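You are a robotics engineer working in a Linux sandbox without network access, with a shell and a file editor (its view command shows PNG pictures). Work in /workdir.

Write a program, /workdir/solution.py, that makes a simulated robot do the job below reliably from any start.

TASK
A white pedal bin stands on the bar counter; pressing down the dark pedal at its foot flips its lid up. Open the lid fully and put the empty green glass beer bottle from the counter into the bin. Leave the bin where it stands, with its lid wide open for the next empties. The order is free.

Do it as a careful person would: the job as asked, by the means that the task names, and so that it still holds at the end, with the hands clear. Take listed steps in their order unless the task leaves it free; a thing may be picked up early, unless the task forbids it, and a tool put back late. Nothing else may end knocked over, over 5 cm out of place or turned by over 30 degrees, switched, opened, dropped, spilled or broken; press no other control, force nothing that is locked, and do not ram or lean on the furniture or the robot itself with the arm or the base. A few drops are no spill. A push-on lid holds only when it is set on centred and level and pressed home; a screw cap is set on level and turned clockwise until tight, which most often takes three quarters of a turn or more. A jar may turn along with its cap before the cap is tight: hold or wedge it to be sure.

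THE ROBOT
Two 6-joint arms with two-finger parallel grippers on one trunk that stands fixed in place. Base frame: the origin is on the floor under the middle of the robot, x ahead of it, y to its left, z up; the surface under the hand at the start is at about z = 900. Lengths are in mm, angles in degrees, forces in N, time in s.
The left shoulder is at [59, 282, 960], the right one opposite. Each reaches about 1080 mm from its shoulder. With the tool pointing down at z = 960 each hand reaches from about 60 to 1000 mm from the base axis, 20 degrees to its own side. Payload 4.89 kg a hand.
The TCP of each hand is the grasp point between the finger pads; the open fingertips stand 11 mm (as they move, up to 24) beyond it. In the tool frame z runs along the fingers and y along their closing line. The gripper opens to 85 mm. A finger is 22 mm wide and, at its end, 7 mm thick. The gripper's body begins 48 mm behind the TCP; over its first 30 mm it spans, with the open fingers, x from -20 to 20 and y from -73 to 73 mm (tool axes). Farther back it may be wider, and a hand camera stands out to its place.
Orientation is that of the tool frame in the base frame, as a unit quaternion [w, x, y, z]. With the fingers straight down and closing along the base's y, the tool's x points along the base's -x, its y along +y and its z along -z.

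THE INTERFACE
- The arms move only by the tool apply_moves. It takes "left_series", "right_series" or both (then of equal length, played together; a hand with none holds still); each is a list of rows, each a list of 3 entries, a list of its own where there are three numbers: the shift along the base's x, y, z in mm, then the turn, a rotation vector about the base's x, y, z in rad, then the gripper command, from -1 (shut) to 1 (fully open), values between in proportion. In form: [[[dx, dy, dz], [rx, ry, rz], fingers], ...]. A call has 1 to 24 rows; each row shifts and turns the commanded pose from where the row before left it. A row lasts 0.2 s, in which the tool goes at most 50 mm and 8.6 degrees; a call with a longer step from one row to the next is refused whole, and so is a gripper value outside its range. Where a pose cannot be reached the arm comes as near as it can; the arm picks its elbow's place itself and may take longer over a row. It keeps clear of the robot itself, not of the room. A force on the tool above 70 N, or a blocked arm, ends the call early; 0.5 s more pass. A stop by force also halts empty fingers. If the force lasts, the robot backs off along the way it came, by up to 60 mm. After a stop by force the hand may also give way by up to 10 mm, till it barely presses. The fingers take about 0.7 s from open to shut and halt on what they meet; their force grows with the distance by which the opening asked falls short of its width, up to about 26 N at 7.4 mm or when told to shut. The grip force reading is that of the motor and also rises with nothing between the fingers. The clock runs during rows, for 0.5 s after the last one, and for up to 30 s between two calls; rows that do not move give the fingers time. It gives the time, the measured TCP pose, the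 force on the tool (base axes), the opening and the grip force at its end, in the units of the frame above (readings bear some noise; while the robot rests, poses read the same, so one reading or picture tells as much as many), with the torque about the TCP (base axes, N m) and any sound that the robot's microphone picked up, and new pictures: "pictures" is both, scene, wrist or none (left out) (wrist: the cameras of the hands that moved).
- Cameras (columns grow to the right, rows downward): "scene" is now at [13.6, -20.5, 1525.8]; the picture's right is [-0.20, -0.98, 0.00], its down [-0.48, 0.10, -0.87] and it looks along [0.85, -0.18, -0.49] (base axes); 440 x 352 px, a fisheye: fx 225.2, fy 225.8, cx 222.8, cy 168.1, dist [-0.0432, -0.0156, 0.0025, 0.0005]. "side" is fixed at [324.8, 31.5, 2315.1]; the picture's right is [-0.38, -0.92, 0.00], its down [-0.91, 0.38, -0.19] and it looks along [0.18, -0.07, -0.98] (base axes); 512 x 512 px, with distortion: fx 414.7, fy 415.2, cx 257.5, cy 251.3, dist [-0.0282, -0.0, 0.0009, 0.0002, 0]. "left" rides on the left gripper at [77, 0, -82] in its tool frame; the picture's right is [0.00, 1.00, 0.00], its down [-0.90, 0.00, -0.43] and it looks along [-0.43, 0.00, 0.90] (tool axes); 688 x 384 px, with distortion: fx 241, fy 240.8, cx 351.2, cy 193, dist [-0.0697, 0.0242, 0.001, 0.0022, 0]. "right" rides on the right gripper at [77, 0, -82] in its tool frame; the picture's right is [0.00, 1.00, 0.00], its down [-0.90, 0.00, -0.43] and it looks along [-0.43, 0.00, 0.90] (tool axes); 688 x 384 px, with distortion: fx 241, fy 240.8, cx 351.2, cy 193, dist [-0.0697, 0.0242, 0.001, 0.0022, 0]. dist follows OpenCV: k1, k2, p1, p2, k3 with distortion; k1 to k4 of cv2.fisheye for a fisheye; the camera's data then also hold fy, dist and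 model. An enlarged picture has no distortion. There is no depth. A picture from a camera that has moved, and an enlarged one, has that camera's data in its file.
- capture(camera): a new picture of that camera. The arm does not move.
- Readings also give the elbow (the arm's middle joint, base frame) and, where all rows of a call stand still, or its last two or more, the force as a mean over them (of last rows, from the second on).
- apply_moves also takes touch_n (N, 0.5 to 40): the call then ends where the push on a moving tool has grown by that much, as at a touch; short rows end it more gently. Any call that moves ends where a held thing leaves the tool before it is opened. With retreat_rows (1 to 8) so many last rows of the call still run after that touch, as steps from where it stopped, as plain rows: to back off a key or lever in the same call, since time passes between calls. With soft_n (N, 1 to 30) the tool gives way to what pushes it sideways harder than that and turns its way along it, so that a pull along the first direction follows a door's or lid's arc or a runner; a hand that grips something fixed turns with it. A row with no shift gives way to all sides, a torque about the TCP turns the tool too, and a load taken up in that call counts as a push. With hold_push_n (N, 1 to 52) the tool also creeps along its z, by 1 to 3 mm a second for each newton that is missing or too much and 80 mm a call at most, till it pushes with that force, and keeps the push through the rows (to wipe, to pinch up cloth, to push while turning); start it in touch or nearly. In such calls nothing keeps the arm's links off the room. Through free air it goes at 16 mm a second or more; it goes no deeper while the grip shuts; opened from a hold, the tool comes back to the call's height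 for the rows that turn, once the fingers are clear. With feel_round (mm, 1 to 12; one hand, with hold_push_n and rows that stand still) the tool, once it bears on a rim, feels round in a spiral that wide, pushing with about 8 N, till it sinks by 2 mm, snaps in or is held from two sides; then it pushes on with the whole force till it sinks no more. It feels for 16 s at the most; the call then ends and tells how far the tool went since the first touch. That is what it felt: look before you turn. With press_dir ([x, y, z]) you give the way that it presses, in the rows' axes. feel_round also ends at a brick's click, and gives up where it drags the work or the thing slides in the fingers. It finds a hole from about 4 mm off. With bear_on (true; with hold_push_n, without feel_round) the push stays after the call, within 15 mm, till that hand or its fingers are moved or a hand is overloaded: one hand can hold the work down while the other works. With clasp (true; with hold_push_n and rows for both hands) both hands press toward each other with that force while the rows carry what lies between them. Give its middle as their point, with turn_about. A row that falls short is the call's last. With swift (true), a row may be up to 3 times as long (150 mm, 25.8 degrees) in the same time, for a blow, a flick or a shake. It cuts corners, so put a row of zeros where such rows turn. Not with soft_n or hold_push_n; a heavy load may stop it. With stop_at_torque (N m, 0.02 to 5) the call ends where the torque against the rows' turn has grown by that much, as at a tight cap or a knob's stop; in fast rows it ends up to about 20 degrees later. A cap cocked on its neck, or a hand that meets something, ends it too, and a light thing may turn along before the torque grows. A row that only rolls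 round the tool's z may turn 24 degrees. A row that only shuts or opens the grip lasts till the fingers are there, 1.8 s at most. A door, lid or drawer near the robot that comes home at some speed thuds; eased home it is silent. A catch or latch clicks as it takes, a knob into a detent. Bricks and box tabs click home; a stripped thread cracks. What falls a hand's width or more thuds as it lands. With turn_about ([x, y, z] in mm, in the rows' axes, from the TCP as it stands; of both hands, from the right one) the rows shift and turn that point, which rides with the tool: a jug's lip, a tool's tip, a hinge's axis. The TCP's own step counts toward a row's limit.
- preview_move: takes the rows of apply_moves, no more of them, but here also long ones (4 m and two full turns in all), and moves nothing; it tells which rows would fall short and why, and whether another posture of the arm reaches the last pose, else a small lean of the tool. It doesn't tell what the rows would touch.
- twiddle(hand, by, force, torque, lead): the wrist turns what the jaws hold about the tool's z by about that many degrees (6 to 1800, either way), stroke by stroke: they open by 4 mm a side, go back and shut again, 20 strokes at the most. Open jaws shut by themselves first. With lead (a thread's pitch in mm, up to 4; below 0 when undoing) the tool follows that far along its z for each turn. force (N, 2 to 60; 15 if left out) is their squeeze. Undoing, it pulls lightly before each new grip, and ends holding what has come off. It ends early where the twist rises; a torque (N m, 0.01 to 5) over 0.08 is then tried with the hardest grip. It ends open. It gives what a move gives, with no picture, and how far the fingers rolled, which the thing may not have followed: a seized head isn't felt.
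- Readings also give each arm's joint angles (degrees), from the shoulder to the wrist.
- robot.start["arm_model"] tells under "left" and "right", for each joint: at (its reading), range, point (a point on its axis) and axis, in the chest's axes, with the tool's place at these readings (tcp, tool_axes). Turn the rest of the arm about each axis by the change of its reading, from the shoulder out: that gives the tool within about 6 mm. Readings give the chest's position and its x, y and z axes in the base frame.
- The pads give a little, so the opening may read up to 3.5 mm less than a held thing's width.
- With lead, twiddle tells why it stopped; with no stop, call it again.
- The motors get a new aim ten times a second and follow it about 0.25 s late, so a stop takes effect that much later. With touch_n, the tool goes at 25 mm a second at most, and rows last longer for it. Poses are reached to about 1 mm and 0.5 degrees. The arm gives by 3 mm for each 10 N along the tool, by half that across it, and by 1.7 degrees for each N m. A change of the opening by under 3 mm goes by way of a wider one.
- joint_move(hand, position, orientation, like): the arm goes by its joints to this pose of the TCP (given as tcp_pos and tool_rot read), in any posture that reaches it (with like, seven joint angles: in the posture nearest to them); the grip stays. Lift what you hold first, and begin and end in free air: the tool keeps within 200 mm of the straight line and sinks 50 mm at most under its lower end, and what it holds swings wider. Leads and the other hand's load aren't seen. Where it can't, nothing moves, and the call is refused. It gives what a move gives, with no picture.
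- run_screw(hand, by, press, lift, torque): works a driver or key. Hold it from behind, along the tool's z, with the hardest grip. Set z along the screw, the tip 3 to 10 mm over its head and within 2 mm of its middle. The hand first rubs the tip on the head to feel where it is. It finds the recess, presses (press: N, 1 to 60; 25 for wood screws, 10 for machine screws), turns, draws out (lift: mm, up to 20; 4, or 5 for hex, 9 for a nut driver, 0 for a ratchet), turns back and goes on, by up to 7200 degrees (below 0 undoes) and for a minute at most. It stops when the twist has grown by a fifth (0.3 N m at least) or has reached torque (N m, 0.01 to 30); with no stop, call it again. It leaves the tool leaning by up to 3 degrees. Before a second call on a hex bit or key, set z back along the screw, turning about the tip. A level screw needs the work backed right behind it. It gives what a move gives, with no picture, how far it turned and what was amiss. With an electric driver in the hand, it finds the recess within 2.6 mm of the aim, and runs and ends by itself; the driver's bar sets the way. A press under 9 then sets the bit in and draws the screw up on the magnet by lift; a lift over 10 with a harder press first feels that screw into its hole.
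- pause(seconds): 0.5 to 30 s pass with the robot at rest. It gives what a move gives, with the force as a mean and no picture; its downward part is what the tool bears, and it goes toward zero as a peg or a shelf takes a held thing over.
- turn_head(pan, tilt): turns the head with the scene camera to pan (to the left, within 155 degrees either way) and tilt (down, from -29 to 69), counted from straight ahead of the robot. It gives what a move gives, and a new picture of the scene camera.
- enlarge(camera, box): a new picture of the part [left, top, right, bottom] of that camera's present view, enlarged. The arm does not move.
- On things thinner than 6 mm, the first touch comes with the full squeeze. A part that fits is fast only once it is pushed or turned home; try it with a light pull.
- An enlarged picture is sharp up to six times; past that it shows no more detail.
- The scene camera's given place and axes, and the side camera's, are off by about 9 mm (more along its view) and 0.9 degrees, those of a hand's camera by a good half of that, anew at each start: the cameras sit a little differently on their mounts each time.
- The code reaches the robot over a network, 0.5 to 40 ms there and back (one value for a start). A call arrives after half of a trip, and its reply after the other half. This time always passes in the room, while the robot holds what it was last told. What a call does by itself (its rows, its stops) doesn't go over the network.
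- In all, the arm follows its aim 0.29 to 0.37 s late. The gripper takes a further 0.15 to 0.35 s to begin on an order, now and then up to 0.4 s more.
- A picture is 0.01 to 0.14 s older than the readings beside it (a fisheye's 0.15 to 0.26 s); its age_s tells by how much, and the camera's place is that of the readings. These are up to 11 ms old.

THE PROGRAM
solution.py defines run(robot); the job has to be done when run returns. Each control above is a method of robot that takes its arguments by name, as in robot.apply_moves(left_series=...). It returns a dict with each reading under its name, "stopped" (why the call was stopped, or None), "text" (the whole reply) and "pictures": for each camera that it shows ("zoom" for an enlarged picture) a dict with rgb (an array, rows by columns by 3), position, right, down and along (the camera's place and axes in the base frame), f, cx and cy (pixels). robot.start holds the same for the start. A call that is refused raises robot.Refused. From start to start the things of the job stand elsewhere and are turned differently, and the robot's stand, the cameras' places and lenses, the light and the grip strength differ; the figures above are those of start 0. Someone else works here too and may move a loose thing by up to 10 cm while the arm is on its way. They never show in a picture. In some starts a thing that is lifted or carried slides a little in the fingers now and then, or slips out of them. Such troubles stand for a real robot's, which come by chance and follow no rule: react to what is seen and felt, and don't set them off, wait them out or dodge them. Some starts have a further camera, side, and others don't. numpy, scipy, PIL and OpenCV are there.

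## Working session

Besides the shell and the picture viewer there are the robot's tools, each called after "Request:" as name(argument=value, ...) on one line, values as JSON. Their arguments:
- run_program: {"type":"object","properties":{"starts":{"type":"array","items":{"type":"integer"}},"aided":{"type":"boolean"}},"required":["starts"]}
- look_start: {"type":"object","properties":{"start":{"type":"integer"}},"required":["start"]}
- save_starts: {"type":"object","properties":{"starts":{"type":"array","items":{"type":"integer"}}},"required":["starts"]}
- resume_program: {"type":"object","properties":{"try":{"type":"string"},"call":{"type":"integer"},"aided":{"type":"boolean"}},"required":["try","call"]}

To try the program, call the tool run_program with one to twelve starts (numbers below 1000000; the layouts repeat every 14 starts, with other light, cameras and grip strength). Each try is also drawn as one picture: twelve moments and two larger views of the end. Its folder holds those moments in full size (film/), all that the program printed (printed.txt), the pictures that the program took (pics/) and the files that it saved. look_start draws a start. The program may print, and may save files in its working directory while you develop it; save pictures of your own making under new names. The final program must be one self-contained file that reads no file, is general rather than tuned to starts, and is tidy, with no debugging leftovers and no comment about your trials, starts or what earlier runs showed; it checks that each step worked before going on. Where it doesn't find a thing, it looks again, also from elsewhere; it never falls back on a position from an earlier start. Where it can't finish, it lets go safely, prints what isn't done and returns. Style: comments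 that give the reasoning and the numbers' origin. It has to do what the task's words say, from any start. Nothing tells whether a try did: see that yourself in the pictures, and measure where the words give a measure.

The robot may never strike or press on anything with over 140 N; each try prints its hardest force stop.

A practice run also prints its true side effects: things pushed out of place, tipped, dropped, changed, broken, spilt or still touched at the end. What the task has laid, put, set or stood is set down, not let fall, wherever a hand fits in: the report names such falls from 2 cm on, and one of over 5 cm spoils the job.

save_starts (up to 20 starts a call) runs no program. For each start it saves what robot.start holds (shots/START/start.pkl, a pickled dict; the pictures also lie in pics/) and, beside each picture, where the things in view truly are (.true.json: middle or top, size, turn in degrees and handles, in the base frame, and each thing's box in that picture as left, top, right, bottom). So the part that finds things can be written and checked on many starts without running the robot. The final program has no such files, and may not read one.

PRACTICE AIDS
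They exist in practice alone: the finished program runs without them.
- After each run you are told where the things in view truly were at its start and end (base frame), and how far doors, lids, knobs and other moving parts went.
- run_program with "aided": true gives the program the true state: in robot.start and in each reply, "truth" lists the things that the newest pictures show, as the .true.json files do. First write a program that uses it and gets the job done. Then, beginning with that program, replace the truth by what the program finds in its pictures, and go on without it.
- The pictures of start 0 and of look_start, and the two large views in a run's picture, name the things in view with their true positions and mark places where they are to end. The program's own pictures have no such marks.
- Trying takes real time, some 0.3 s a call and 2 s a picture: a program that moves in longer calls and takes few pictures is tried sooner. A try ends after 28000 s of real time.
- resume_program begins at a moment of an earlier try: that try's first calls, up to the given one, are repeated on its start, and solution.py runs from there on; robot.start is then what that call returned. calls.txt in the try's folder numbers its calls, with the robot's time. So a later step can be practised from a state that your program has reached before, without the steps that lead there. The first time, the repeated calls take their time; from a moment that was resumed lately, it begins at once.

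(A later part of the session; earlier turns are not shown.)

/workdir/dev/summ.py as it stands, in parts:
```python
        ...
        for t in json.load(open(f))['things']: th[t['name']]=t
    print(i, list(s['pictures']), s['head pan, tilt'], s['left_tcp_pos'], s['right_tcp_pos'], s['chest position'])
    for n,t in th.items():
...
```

View /workdir/dev/scene_a.png

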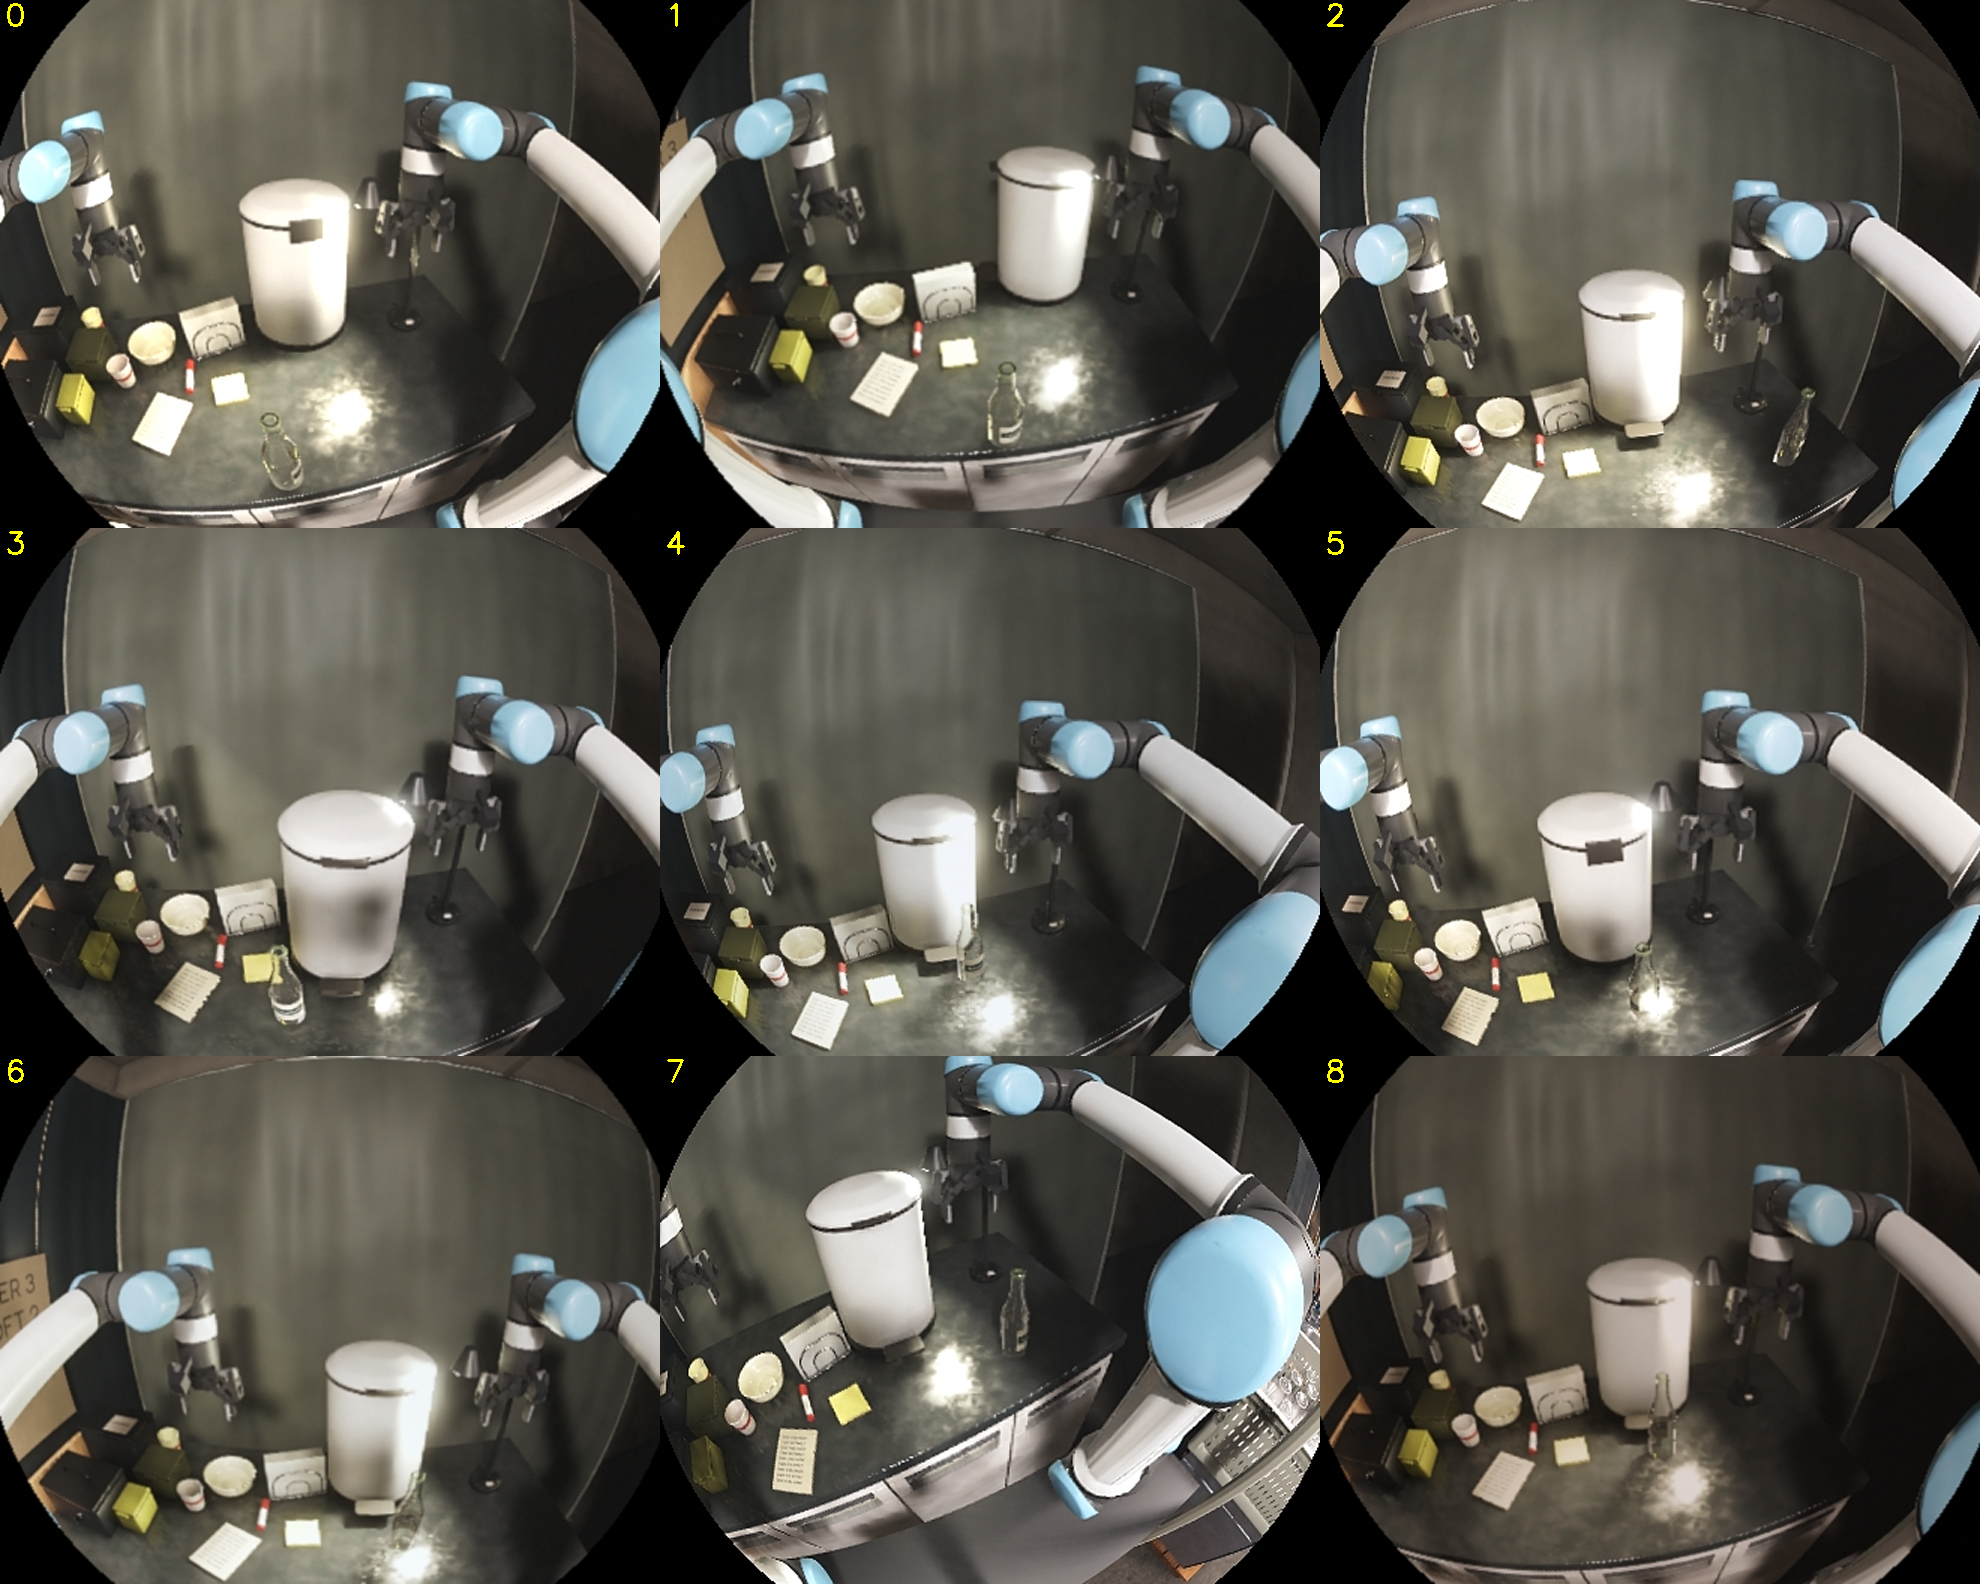

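View /workdir/dev/scene_b.png

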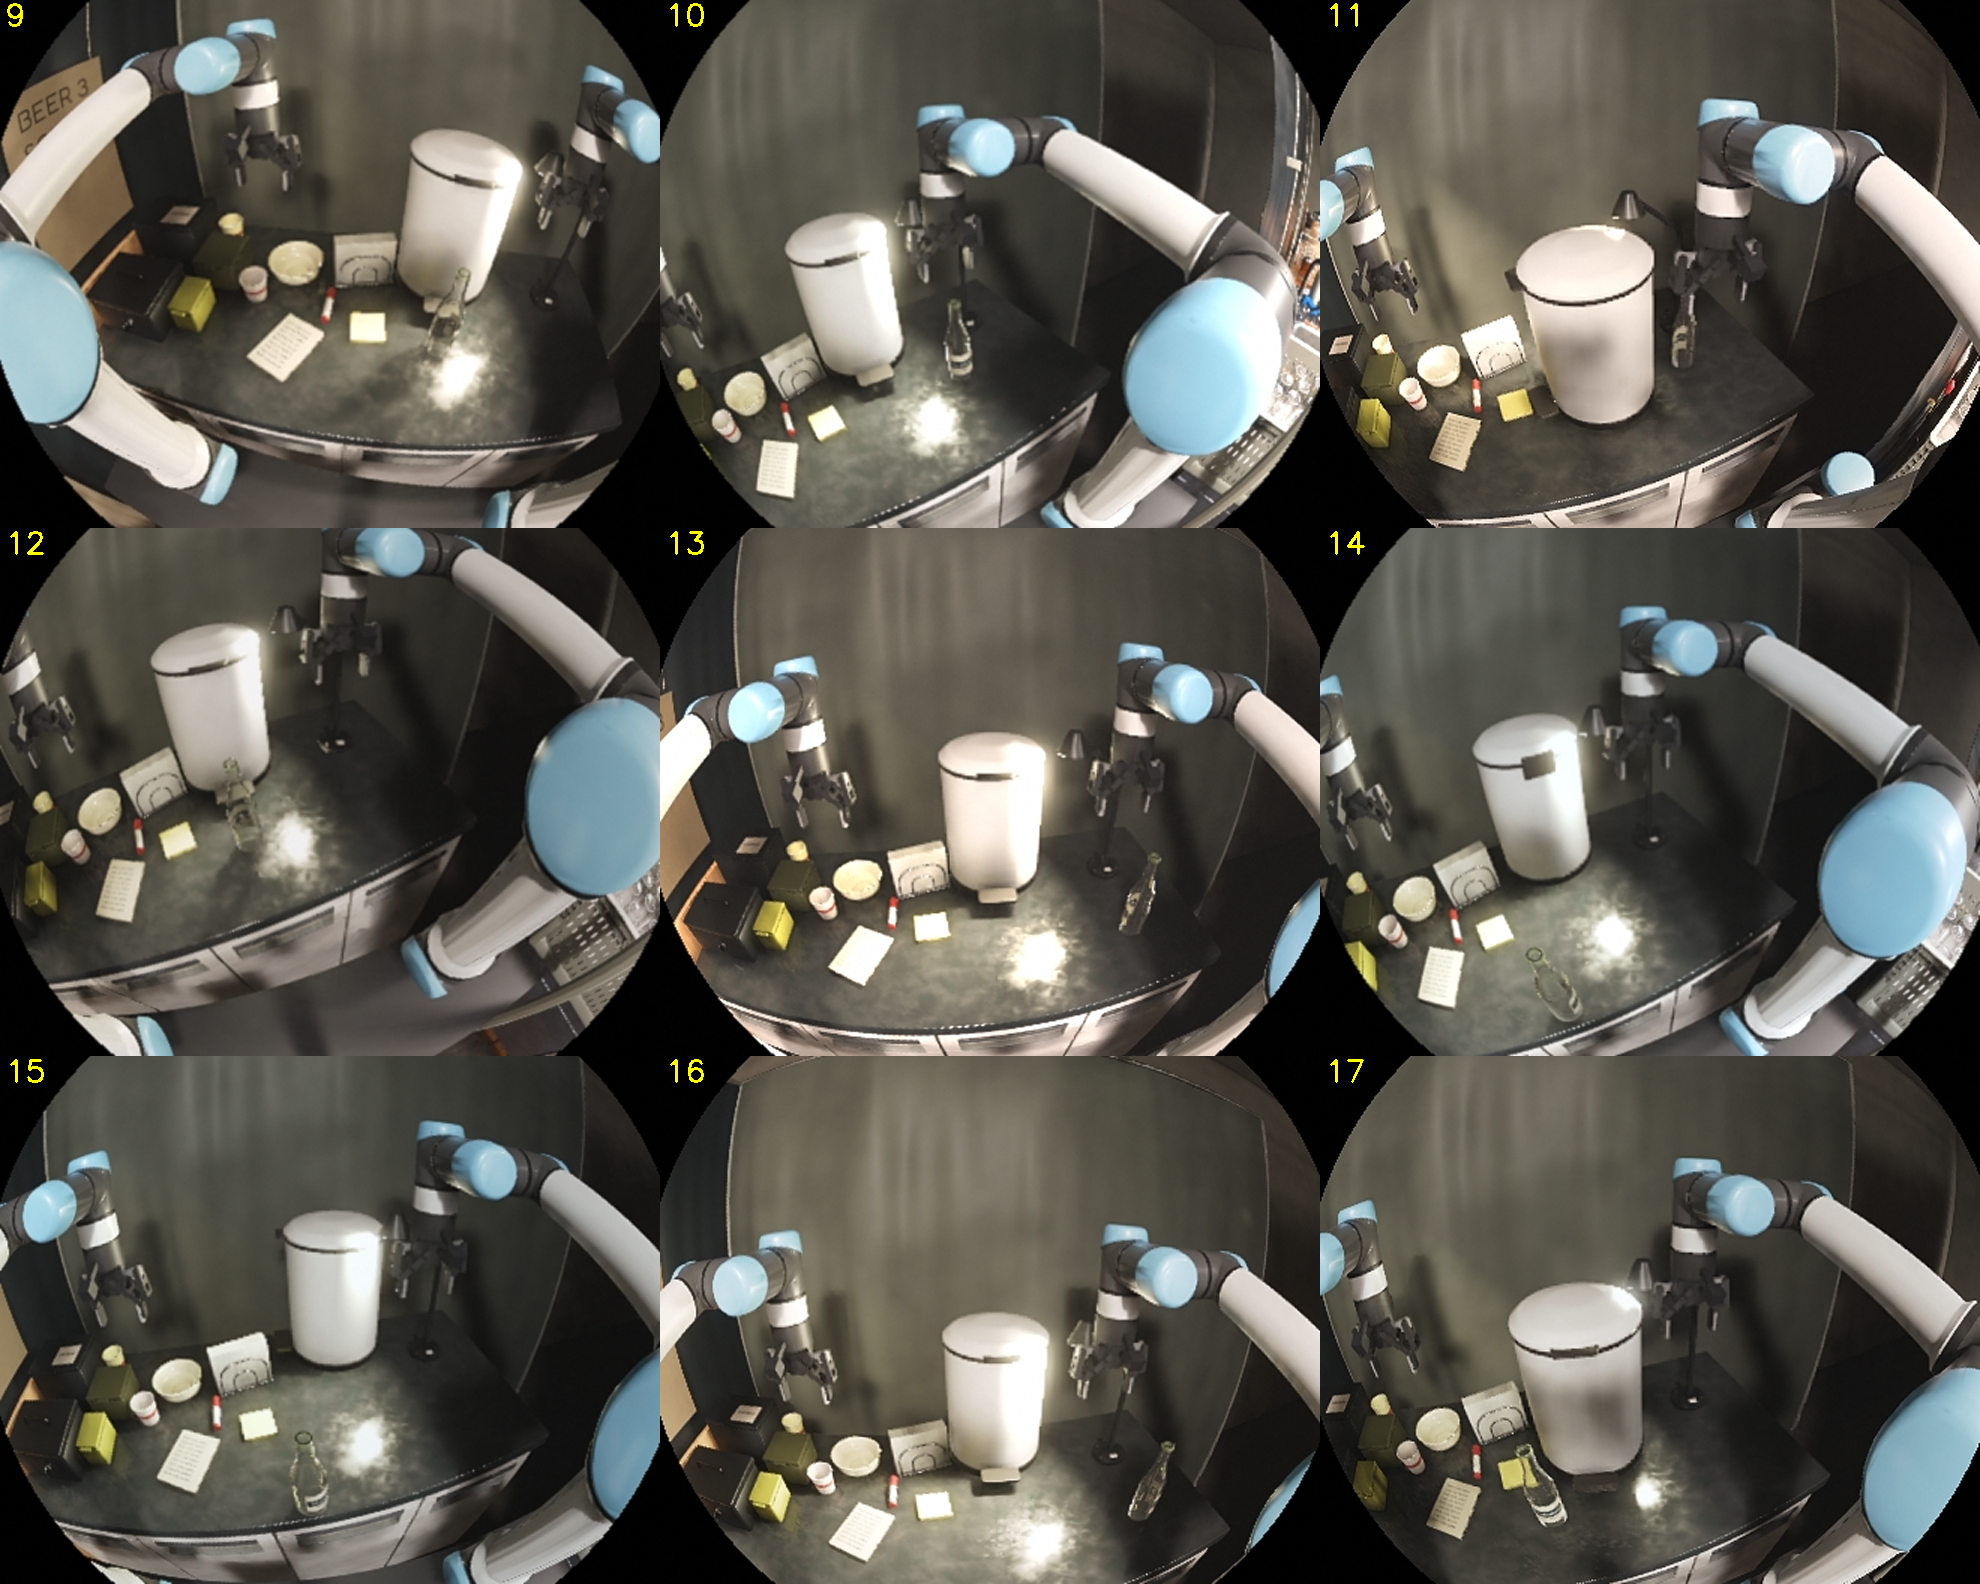

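```bash
cd /workdir; python3 - <<'E'
import pickle, numpy as np, cv2
ims=[]
for i in (0,1,5,11,3,8):
    s=pickle.load(open(f'/workdir/shots/{i}/start.pkl','rb'))
    im=cv2.resize(s['pictures']['side']['rgb'][:,:,::-1],(660,660),interpolation=cv2.INTER_CUBIC)
    im=(255*(im/255.)**0.6).astype(np.uint8)
    cv2.putText(im,str(i),(5,25),0,1,(0,255,255),2)
    ims.append(im)
cv2.imwrite(f'/workdir/dev/side.png',np.vstack([np.hstack(ims[k*3:k*3+3]) for k in range(2)]))
for i in range(20):
    s=pickle.load(open(f'/workdir/shots/{i}/start.pkl','rb'))
    p=s['pictures']
    print(i,[ (c,p[c]['rgb'].shape[:2],round(p[c]['f']),p[c]['model']) for c in p], p['side']['position'], p['scene']['position'], p['right']['position']-s['right_tcp_pos'])
E
```

```text
0 [('scene', (352, 440), 225, 'fisheye'), ('right', (384, 688), 241, 'radial'), ('left', (384, 688), 241, 'radial'), ('side', (512, 512), 415, 'radial')] [ 324.8   31.5 2315.1] [  13.6  -20.5 1525.8] [-77.6   1.1  81.2]
1 [('scene', (352, 440), 225, 'fisheye'), ('right', (384, 688), 241, 'radial'), ('left', (384, 688), 241, 'radial'), ('side', (512, 512), 484, 'radial')] [ 603.4  363.6 2298.1] [  14.2   -1.8 1521. ] [-76.1   0.4  81.4]
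2 [('scene', (352, 440), 225, 'fisheye'), ('right', (384, 688), 241, 'radial'), ('left', (384, 688), 241, 'radial'), ('side', (512, 512), 505, 'radial')] [ 798.9 -337.5 2262.9] [  17.9  -19.3 1550.4] [-76.    0.6  81.3]
3 [('scene', (352, 440), 225, 'fisheye'), ('right', (384, 688), 241, 'radial'), ('left', (384, 688), 241, 'radial'), ('side', (512, 512), 594, 'radial')] [ 365.9  133.8 2274. ] [  18.7   -8.8 1542.5] [-75.7   0.3  81.2]
4 [('scene', (352, 440), 225, 'fisheye'), ('right', (384, 688), 241, 'radial'), ('left', (384, 688), 241, 'radial'), ('side', (512, 512), 504, 'radial')] [ 532.5  -74.  2289.6] [  14.6  -32.2 1549. ] [-78.4   0.2  81.2]
5 [('scene', (352, 440), 225, 'fisheye'), ('right', (384, 688), 241, 'radial'), ('left', (384, 688), 241, 'radial'), ('side', (512, 512), 527, 'radial')] [ 658.5 -249.4 2186.6] [  15.9  -27.4 1548.4] [-76.6   0.5  81.1]
6 [('scene', (352, 440), 225, 'fisheye'), ('right', (384, 688), 241, 'radial'), ('left', (384, 688), 241, 'radial'), ('side', (512, 512), 623, 'radial')] [ 405.5  250.7 2249.4] [  19.3    9.  1553.3] [-75.6   0.1  81.4]
7 [('scene', (352, 440), 225, 'fisheye'), ('right', (384, 688), 241, 'radial'), ('left', (384, 688), 241, 'radial'), ('side', (512, 512), 490, 'radial')] [ 366.3 -101.  2293.3] [  -3.6  -43.8 1505.3] [-77.3   1.1  80.9]
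8 [('scene', (352, 440), 225, 'fisheye'), ('right', (384, 688), 241, 'radial'), ('left', (384, 688), 241, 'radial'), ('side', (512, 512), 634, 'radial')] [ 581.1 -168.5 2276.8] [  16.6  -13.8 1533.6] [-76.6  -0.7  81.2]
9 [('scene', (352, 440), 225, 'fisheye'), ('right', (384, 688), 241, 'radial'), ('left', (384, 688), 241, 'radial'), ('side', (512, 512), 463, 'radial')] [ 377.2 -162.9 2277.9] [   7.1   20.9 1509.3] [-76.7  -0.9  81.2]
10 [('scene', (352, 440), 225, 'fisheye'), ('right', (384, 688), 241, 'radial'), ('left', (384, 688), 241, 'radial'), ('side', (512, 512), 504, 'radial')] [ 596.1 -308.  2248.2] [ 1.2000e+00 -5.5100e+01  1.5318e+03] [-76.7   1.   81.4]
11 [('scene', (352, 440), 225, 'fisheye'), ('right', (384, 688), 241, 'radial'), ('left', (384, 688), 241, 'radial'), ('side', (512, 512), 543, 'radial')] [ 574.3 -386.5 2220.9] [  10.9  -35.  1530.9] [-77.4   0.9  81.3]
12 [('scene', (352, 440), 225, 'fisheye'), ('right', (384, 688), 241, 'radial'), ('left', (384, 688), 241, 'radial'), ('side', (512, 512), 434, 'radial')] [ 401.3  -59.6 2296. ] [  -1.7  -36.5 1502.6] [-78.2   0.3  81.2]
13 [('scene', (352, 440), 225, 'fisheye'), ('right', (384, 688), 241, 'radial'), ('left', (384, 688), 241, 'radial'), ('side', (512, 512), 473, 'radial')] [ 544.7   53.3 2310. ] [  17.8   -5.9 1535.4] [-76.7   0.9  81.4]
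14 [('scene', (352, 440), 225, 'fisheye'), ('right', (384, 688), 241, 'radial'), ('left', (384, 688), 241, 'radial'), ('side', (512, 512), 393, 'radial')] [ 231.9  -14.9 2299.1] [   4.1  -46.8 1525.5] [-77.2  -1.2  81.2]
15 [('scene', (352, 440), 225, 'fisheye'), ('right', (384, 688), 241, 'radial'), ('left', (384, 688), 241, 'radial'), ('side', (512, 512), 494, 'radial')] [ 868.7  113.  2295.2] [  13.1  -18.4 1522.9] [-77.   -1.5  81.4]
16 [('scene', (352, 440), 225, 'fisheye'), ('right', (384, 688), 241, 'radial'), ('left', (384, 688), 241, 'radial'), ('side', (512, 512), 523, 'radial')] [ 320.6  131.4 2286. ] [  18.9  -11.6 1547.3] [-76.4  -0.6  81.3]
17 [('scene', (352, 440), 225, 'fisheye'), ('right', (384, 688), 241, 'radial'), ('left', (384, 688), 241, 'radial'), ('side', (512, 512), 535, 'radial')] [ 375.3   29.8 2284.1] [  12.   -33.  1532.6] [-76.8   1.   81.5]
18 [('scene', (352, 440), 225, 'fisheye'), ('right', (384, 688), 241, 'radial'), ('left', (384, 688), 241, 'radial'), ('side', (512, 512), 546, 'radial')] [ 600.3  -76.2 2290.6] [   9.8   17.3 1513.6] [-76.1   0.2  81.3]
19 [('scene', (352, 440), 225, 'fisheye'), ('right', (384, 688), 241, 'radial'), ('left', (384, 688), 241, 'radial'), ('side', (512, 512), 507, 'radial')] [ 415.7 -154.1 2219.2] [  14.3    9.5 1522.8] [-76.6  -1.3  81.3]
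```

View /workdir/dev/side.png

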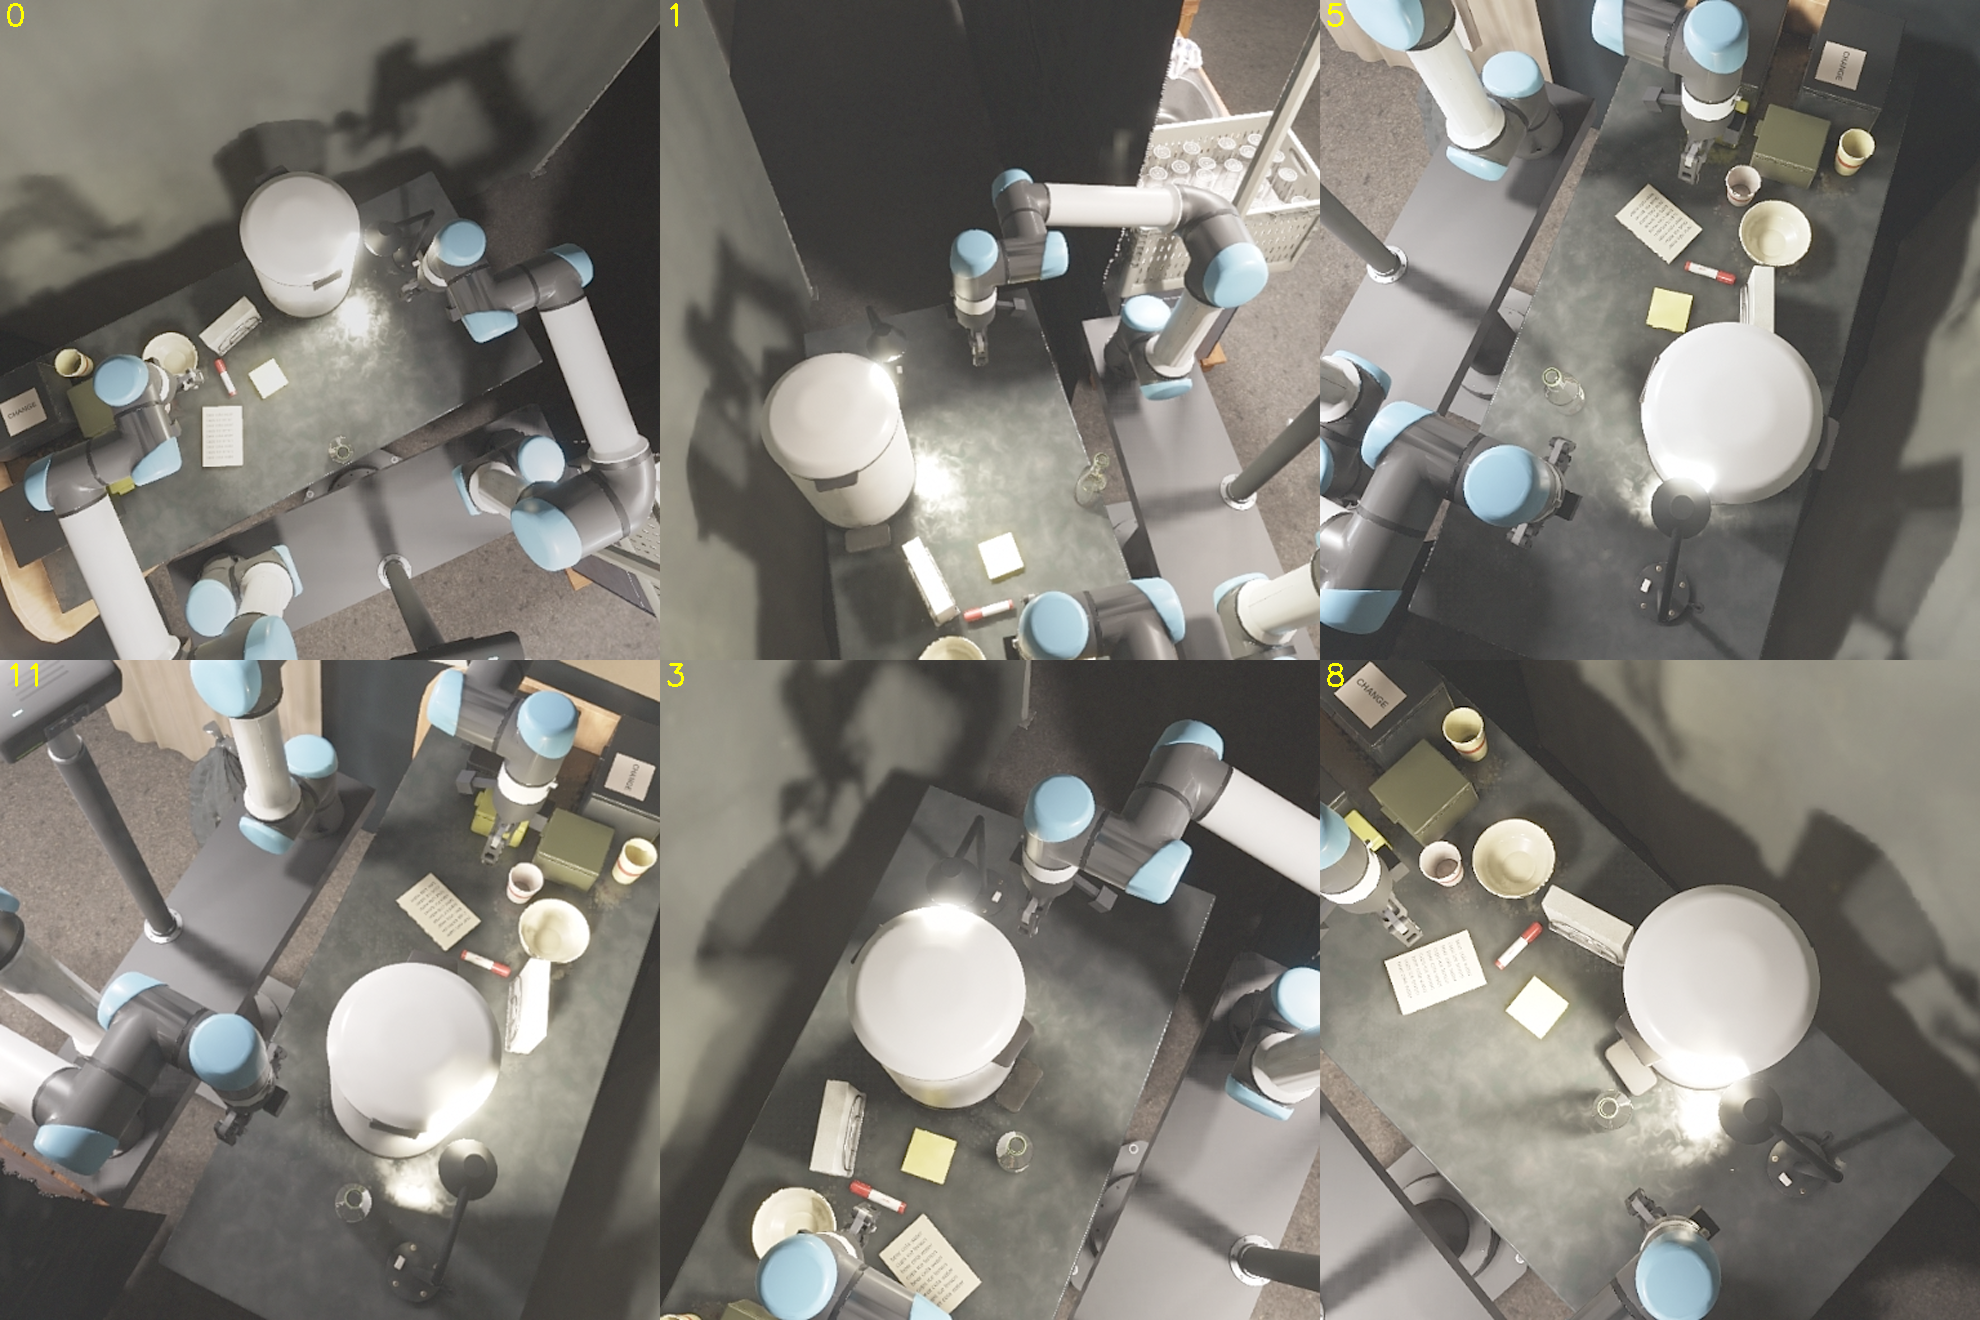

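```bash
cd /workdir; cat > solution.py <<'E'
import numpy as np, cv2, pickle, time
def show(r):
    print({k:v for k,v in r.items() if k not in('pictures','truth','arm_model')})
    for c,p in r['pictures'].items(): print(c,{a:(b if a!='rgb' else b.shape) for a,b in p.items()})
def run(robot):
    print(dir(robot))
    r=robot.turn_head(pan=-5,tilt=35); show(r)
    print([t['name'] for t in r.get('truth',[])])
    r=robot.enlarge(camera='scene',box=[150,60,290,230]); show(r)
    r=robot.enlarge(camera='scene',box=[250,60,370,220]); show(r)
    r=robot.enlarge(camera='scene',box=[110,100,350,300]); show(r)
    r=robot.enlarge(camera='scene',box=[20,40,140,180]); show(r)
    r=robot.enlarge(camera='right',box=[244,100,444,300]); show(r)
    r=robot.preview_move(right_series=[[[0,0,100],[0,0,0],1],[[200,0,200],[0,0,0],1]]); print(r)
    r=robot.apply_moves(left_series=[[[-10,-10,5],[0,0,0.14],-1]]*11,pictures='both'); show(r)
    r=robot.enlarge(camera='scene',box=[40,40,200,200]); show(r)
E
```

```text
(no output)
```

Request:
run_program(starts=[13], aided=true)

```text
start 13: the program ran to its end; ended at 4 s after 9 calls; force stops 0; side effects: none; picture: runs/002_start13/film.png
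truly, at the start (base frame, mm): pedal bin lid middle [756.0, -50.0, 1263.0], turned to -0.0 degrees (shut 0.0, open 94.0); empty beer bottle middle [479.0, -365.0, 1014.0], turned 117.0 degrees; pedal bin middle [757.0, -50.0, 1072.0], turned -90.0 degrees; paper cup middle [577.0, 402.0, 933.0], turned -90.0 degrees; order pad middle [447.0, 277.0, 904.0], turned -110.0 degrees; marker pen middle [584.0, 216.0, 909.0], turned 5.0 degrees; paper napkins middle [693.0, 150.0, 966.0], turned -70.0 degrees; cream bowl middle [674.0, 326.0, 928.0], turned -90.0 degrees; yellow token tin lid middle [472.0, 529.0, 969.0], turned to -0.0 degrees (shut 0.0, open 95.0); sticky notes middle [540.0, 114.0, 905.0], turned -80.0 degrees; olive money case lid middle [633.0, 521.0, 979.0], turned to -0.0 degrees (shut 0.0, open 95.0); bar lamp switch middle [690.0, -371.0, 919.0], turned to 10.0 degrees (shut -10.0, open 10.0); pedal middle [607.0, -50.0, 939.0], turned to -0.0 degrees (shut 0.0, open 6.0); napkin holder middle [693.0, 150.0, 947.0], turned -70.0 degrees; yellow token tin middle [473.0, 529.0, 930.0], turned -86.0 degrees; olive money case middle [634.0, 521.0, 935.0], turned -86.0 degrees
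truly, at the end (base frame, mm): pedal bin lid middle [756.0, -50.0, 1263.0], turned to -0.0 degrees (shut 0.0, open 94.0); empty beer bottle middle [479.0, -365.0, 1014.0], turned 117.0 degrees; pedal bin middle [757.0, -50.0, 1072.0], turned -90.0 degrees; bar lamp switch middle [690.0, -371.0, 919.0], turned to 10.0 degrees (shut -10.0, open 10.0); pedal middle [607.0, -50.0, 939.0], turned to -0.0 degrees (shut 0.0, open 6.0); order pad middle [447.0, 277.0, 904.0], turned -110.0 degrees; sticky notes middle [540.0, 114.0, 905.0], turned -80.0 degrees; marker pen middle [584.0, 216.0, 909.0], turned 5.0 degrees; paper napkins middle [693.0, 150.0, 966.0], turned -70.0 degrees
truly, parts that move: pedal bin lid turns from 0 (shut) to 94 (open) degrees: -0 at the start, -0 to -0 on the way, -0 at the end; yellow token tin lid turns from 0 (shut) to 95 (open) degrees: -0 at the start, -0 to -0 on the way, -0 at the end; olive money case lid turns from 0 (shut) to 95 (open) degrees: -0 at the start, -0 to -0 on the way, -0 at the end; bar lamp switch turns from -10 (shut) to 10 (open) degrees: 10 at the start, 10 to 10 on the way, 10 at the end; pedal turns from 0 (shut) to 6 (open) degrees: -0 at the start, -0 to -0 on the way, -0 at the end
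\nleft_elbow: [-4.1, 432.4, 1379.1]\nright_tcp_pos: [512.6, -282.0, 1229.3]\nright_tool_rot: [0.0, 0.0, 1.0, 0.0]\nright_force: [-0.6, -0.2, -0.2]\nright_ft_torque: [-0.01, 0.03, 0.0]\nright_grip_width: 85.0\nright_finger_force: 0.0\nright_joint angles: [0.5, -3.8, 0.0, 81.0, 77.1, 90.0, 0.5]\nright_elbow: [34.3, -410.6, 1383.3]\nleft joints allow a turn about the tool's z of: [280.0, -70.0]\nchest position: [-0.1, 0.1, 960.0]\nchest axes: [[1.0, 0.0, 0.0001], [0.0, 1.0, 0.0001], [-0.0001, -0.0001, 1.0]]\nhead pan, tilt: [-5.1, 35.0]", 'time_s': 4.3, 'left_tcp_pos': [402.6, 170.0, 1284.9], 'left_tool_rot': [0.0, -0.695, 0.719, 0.0], 'left_force': [-0.5, -0.8, 0.3], 'left_ft_torque': [-0.01, -0.04, -0.01], 'left_grip_width': 0.0, 'left_finger_force': 19.7, 'left_joint angles': [17.7, -8.3, 0.0, 76.4, 68.2, 90.0, 105.8], 'left_elbow': [-4.1, 432.4, 1379.1], 'right_tcp_pos': [512.6, -282.0, 1229.3], 'right_tool_rot': [0.0, 0.0, 1.0, 0.0], 'right_force': [-0.6, -0.2, -0.2], 'right_ft_torque': [-0.01, 0.03, 0.0], 'right_grip_width': 85.0, 'right_finger_force': 0.0, 'right_joint angles': [0.5, -3.8, 0.0, 81.0, 77.1, 90.0, 0.5], 'right_elbow': [34.3, -410.6, 1383.3], "left joints allow a turn about the tool's z of": [280.0, -70.0], 'chest position': [-0.1, 0.1, 960.0], 'chest axes': [[1.0, 0.0, 0.0001], [0.0, 1.0, 0.0001], [-0.0001, -0.0001, 1.0]], 'head pan, tilt': [-5.1, 35.0]}
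scene {'position': array([  12. ,   -8.9, 1516.5]), 'right': array([-8.88e-02, -9.96e-01, -1.00e-04]), 'down': array([-0.5712,  0.051 , -0.8193]), 'along': array([ 0.816 , -0.0727, -0.5734]), 'f': 225.2, 'cx': 222.8, 'cy': 168.1, 'fy': 225.8, 'dist': array([-0.0432, -0.0156,  0.0025,  0.0005]), 'model': 'fisheye', 'age_s': 0.174, 'rgb': (352, 440, 3)}
left {'position': array([ 400.8,   92.8, 1365.8]), 'right': array([-9.994e-01,  3.410e-02,  9.000e-04]), 'down': array([0.0312, 0.9021, 0.4305]), 'along': array([ 0.0138,  0.4302, -0.9026]), 'f': 241.0, 'cx': 351.2, 'cy': 193.0, 'fy': 240.8, 'dist': array([-0.0697,  0.0242,  0.001 ,  0.0022,  0.    ]), 'model': 'radial', 'age_s': 0.042, 'rgb': (384, 688, 3)}
{'stopped': None, 'text': '1.44 times; it has an f, cx and cy of its own', '1.44 times; it has an f, cx and cy of its own': ''}
zoom {'position': array([  12.1,   -8.9, 1516.5]), 'right': array([-0.0889, -0.996 ,  0.    ]), 'down': array([-0.5712,  0.051 , -0.8192]), 'along': array([ 0.816 , -0.0728, -0.5734]), 'f': 325.4, 'cx': 473.1, 'cy': 352.9, 'age_s': 0.171, 'rgb': (440, 440, 3)}
```

```bash
cd /workdir; ls -R runs/002_start13 | head -60; cat runs/002_start13/calls.txt; cut -c1-700 runs/002_start13/printed.txt | grep -v "^{'stopped': None, 'text': 'time_s" | head -30; python3 - <<'E'
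import cv2,glob,numpy as np
fs=sorted(glob.glob('/workdir/runs/002_start13/pics/*zoom*.png'))
ims=[]
for f in fs:
    im=cv2.imread(f); print(f,im.shape)
    c=np.zeros((690,690,3),np.uint8); s=690/max(im.shape[:2]); im=cv2.resize(im,None,fx=s,fy=s); c[:im.shape[0],:im.shape[1]]=im[:690,:690]; ims.append((255*(c/255.)**0.7).astype(np.uint8))
cv2.imwrite('/workdir/dev/m.png',np.vstack([np.hstack(ims[:3]),np.hstack(ims[3:6])]))
E
```

```text
runs/002_start13:
calls.txt
film
film.png
pics
printed.txt
solution.py

runs/002_start13/film:
00_0s.png
01_0s.png
02_1s.png
03_1s.png
04_1s.png
05_1s.png
06_4s.png
07_4s.png
08_4s.png
09_4s.png
10_4s.png
11_4s.png

runs/002_start13/pics:
000_left.json
000_left.png
000_right.json
000_right.png
000_scene.json
000_scene.png
000_side.json
000_side.png
001_scene.json
001_scene.png
002_zoom.json
002_zoom.png
003_zoom.json
003_zoom.png
004_zoom.json
004_zoom.png
005_zoom.json
005_zoom.png
006_zoom.json
006_zoom.png
008_left.json
008_left.png
008_scene.json
008_scene.png
009_zoom.json
009_zoom.png
1 1.2 s turn_head
2 1.2 s enlarge
3 1.2 s enlarge
4 1.3 s enlarge
5 1.3 s enlarge
6 1.3 s enlarge
7 1.4 s preview_move
8 4.3 s apply_moves
9 4.3 s enlarge
['Refused', '__class__', '__delattr__', '__dict__', '__dir__', '__doc__', '__eq__', '__firstlineno__', '__format__', '__ge__', '__getattr__', '__getattribute__', '__getstate__', '__gt__', '__hash__', '__init__', '__init_subclass__', '__le__', '__lt__', '__module__', '__ne__', '__new__', '__reduce__', '__reduce_ex__', '__repr__', '__setattr__', '__sizeof__', '__static_attributes__', '__str__', '__subclasshook__', '__weakref__', '_answer', '_n', 'start']
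scene {'position': array([  12.2,   -8.8, 1516.6]), 'right': array([-0.0888, -0.996 ,  0.    ]), 'down': array([-0.5711,  0.0509, -0.8193]), 'along': array([ 0.816 , -0.0728, -0.5734]), 'f': 225.2, 'cx': 222.8, 'cy': 168.1, 'fy': 225.8, 'dist': array([-0.0432, -0.0156,  0.0025,  0.0005]), 'model': 'fisheye', 'age_s': 0.164, 'rgb': (352, 440, 3)}
['pedal bin lid', 'empty beer bottle', 'pedal bin', 'paper cup', 'order pad', 'marker pen', 'paper napkins', 'cream bowl', 'yellow token tin lid', 'sticky notes', 'olive money case lid', 'bar lamp switch', 'pedal', 'napkin holder', 'yellow token tin', 'olive money case']
{'stopped': None, 'text': '2.31 times; it has an f, cx and cy of its own', '2.31 times; it has an f, cx and cy of its own': ''}
zoom {'position': array([  12.2,   -8.8, 1516.6]), 'right': array([-0.0888, -0.996 ,  0.    ]), 'down': array([-0.5712,  0.0509, -0.8193]), 'along': array([ 0.816 , -0.0728, -0.5734]), 'f': 519.7, 'cx': 228.0, 'cy': 286.8, 'age_s': 0.194, 'rgb': (440, 440, 3)}
{'stopped': None, 'text': '2.06 times; it has an f, cx and cy of its own', '2.06 times; it has an f, cx and cy of its own': ''}
zoom {'position': array([  12.2,   -8.8, 1516.6]), 'right': array([-0.0888, -0.996 ,  0.    ]), 'down': array([-0.5712,  0.0509, -0.8192]), 'along': array([ 0.816 , -0.0728, -0.5734]), 'f': 464.3, 'cx': -18.2, 'cy': 307.1, 'age_s': 0.191, 'rgb': (440, 440, 3)}
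{'stopped': None, 'text': '1.35 times; it has an f, cx and cy of its own', '1.35 times; it has an f, cx and cy of its own': ''}
zoom {'position': array([  12.2,   -8.8, 1516.6]), 'right': array([-0.0888, -0.996 ,  0.    ]), 'down': array([-0.5712,  0.0509, -0.8192]), 'along': array([ 0.816 , -0.0728, -0.5735]), 'f': 304.1, 'cx': 201.8, 'cy': 151.7, 'age_s': 0.187, 'rgb': (440, 440, 3)}
{'stopped': None, 'text': '0.88 times; it has an f, cx and cy of its own', '0.88 times; it has an f, cx and cy of its own': ''}
zoom {'position': array([  12.2,   -8.8, 1516.6]), 'right': array([-0.0888, -0.996 ,  0.    ]), 'down': array([-0.5712,  0.0509, -0.8192]), 'along': array([ 0.816 , -0.0728, -0.5735]), 'f': 197.7, 'cx': 423.8, 'cy': 423.8, 'age_s': 0.174, 'rgb': (440, 440, 3)}
{'stopped': None, 'text': '1.86 times; it has an f, cx and cy of its own', '1.86 times; it has an f, cx and cy of its own': ''}
zoom {'position': array([ 436. , -281. , 1310.6]), 'right': array([1.e-03, 1.e+00, 8.e-04]), 'down': array([ 0.9032, -0.0013,  0.4293]), 'along': array([ 4.293e-01,  3.000e-04, -9.032e-01]), 'f': 448.3, 'cx': 358.6, 'cy': 177.7, 'age_s': 0.047, 'rgb': (382, 688, 3)}
{'stopped': None, 'text': 'right hand would fall short: row 2 (row 2: joint 3 at its end (1 is at the shoulder); short by 167.0 mm and 0.0 degrees; no clear posture reaches the last pose from here)', 'right hand would fall short': 'row 2 (row 2: joint 3 at its end (1 is at the shoulder); short by 167.0 mm and 0.0 degrees; no clear posture reaches the last pose from here)', 'truth': [{'name': 'pedal bin lid', 'centre': [756.0, -50.0, 1263.0], 'handles': [[620.0, -50.0, 1251.0]], 'moves': 'turns', 'axis': [0.0, 1.0, 0.0], 'pivot': [882.0, -50.0, 1249.0], 'now': -0.0, 'shut_open': [0.0, 94.0]}, {'name': 'empty beer bottle',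 'centre': [479.0, -365.0, 1014.0], 'size': [60.0, 60.0, 228.0], 'yaw': 
{'stopped': None, 'text': "time_s: 4.3\nleft_tcp_pos: [402.6, 170.0, 1284.9]\nleft_tool_rot: [0.0, -0.695, 0.719, 0.0]\nleft_force: [-0.5, -0.8, 0.3]\nleft_ft_torque: [-0.01, -0.04, -0.01]\nleft_grip_width: 0.0\nleft_finger_force: 19.7\nleft_joint angles: [17.7, -8.3, 0.0, 76.4, 68.2, 90.0, 105.8]\nleft_elbow: [-4.1, 432.4, 1379.1]\nright_tcp_pos: [512.6, -282.0, 1229.3]\nright_tool_rot: [0.0, 0.0, 1.0, 0.0]\nright_force: [-0.6, -0.2, -0.2]\nright_ft_torque: [-0.01, 0.03, 0.0]\nright_grip_width: 85.0\nright_finger_force: 0.0\nright_joint angles: [0.5, -3.8, 0.0, 81.0, 77.1, 90.0, 0.5]\nright_elbow: [34.3, -410.6, 1383.3]\nleft joints allow a turn about the tool's z of: [280.0, -70.0]\nchest 
scene {'position': array([  12. ,   -8.9, 1516.5]), 'right': array([-8.88e-02, -9.96e-01, -1.00e-04]), 'down': array([-0.5712,  0.051 , -0.8193]), 'along': array([ 0.816 , -0.0727, -0.5734]), 'f': 225.2, 'cx': 222.8, 'cy': 168.1, 'fy': 225.8, 'dist': array([-0.0432, -0.0156,  0.0025,  0.0005]), 'model': 'fisheye', 'age_s': 0.174, 'rgb': (352, 440, 3)}
left {'position': array([ 400.8,   92.8, 1365.8]), 'right': array([-9.994e-01,  3.410e-02,  9.000e-04]), 'down': array([0.0312, 0.9021, 0.4305]), 'along': array([ 0.0138,  0.4302, -0.9026]), 'f': 241.0, 'cx': 351.2, 'cy': 193.0, 'fy': 240.8, 'dist': array([-0.0697,  0.0242,  0.001 ,  0.0022,  0.    ]), 'model': 'radial', 'age_s': 0.042, 'rgb': (384, 688, 3)}
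{'stopped': None, 'text': '1.44 times; it has an f, cx and cy of its own', '1.44 times; it has an f, cx and cy of its own': ''}
zoom {'position': array([  12.1,   -8.9, 1516.5]), 'right': array([-0.0889, -0.996 ,  0.    ]), 'down': array([-0.5712,  0.051 , -0.8192]), 'along': array([ 0.816 , -0.0728, -0.5734]), 'f': 325.4, 'cx': 473.1, 'cy': 352.9, 'age_s': 0.171, 'rgb': (440, 440, 3)}
/workdir/runs/002_start13/pics/002_zoom.png (440, 440, 3)
/workdir/runs/002_start13/pics/003_zoom.png (440, 440, 3)
/workdir/runs/002_start13/pics/004_zoom.png (440, 440, 3)
/workdir/runs/002_start13/pics/005_zoom.png (440, 440, 3)
/workdir/runs/002_start13/pics/006_zoom.png (382, 688, 3)
/workdir/runs/002_start13/pics/009_zoom.png (440, 440, 3)
```

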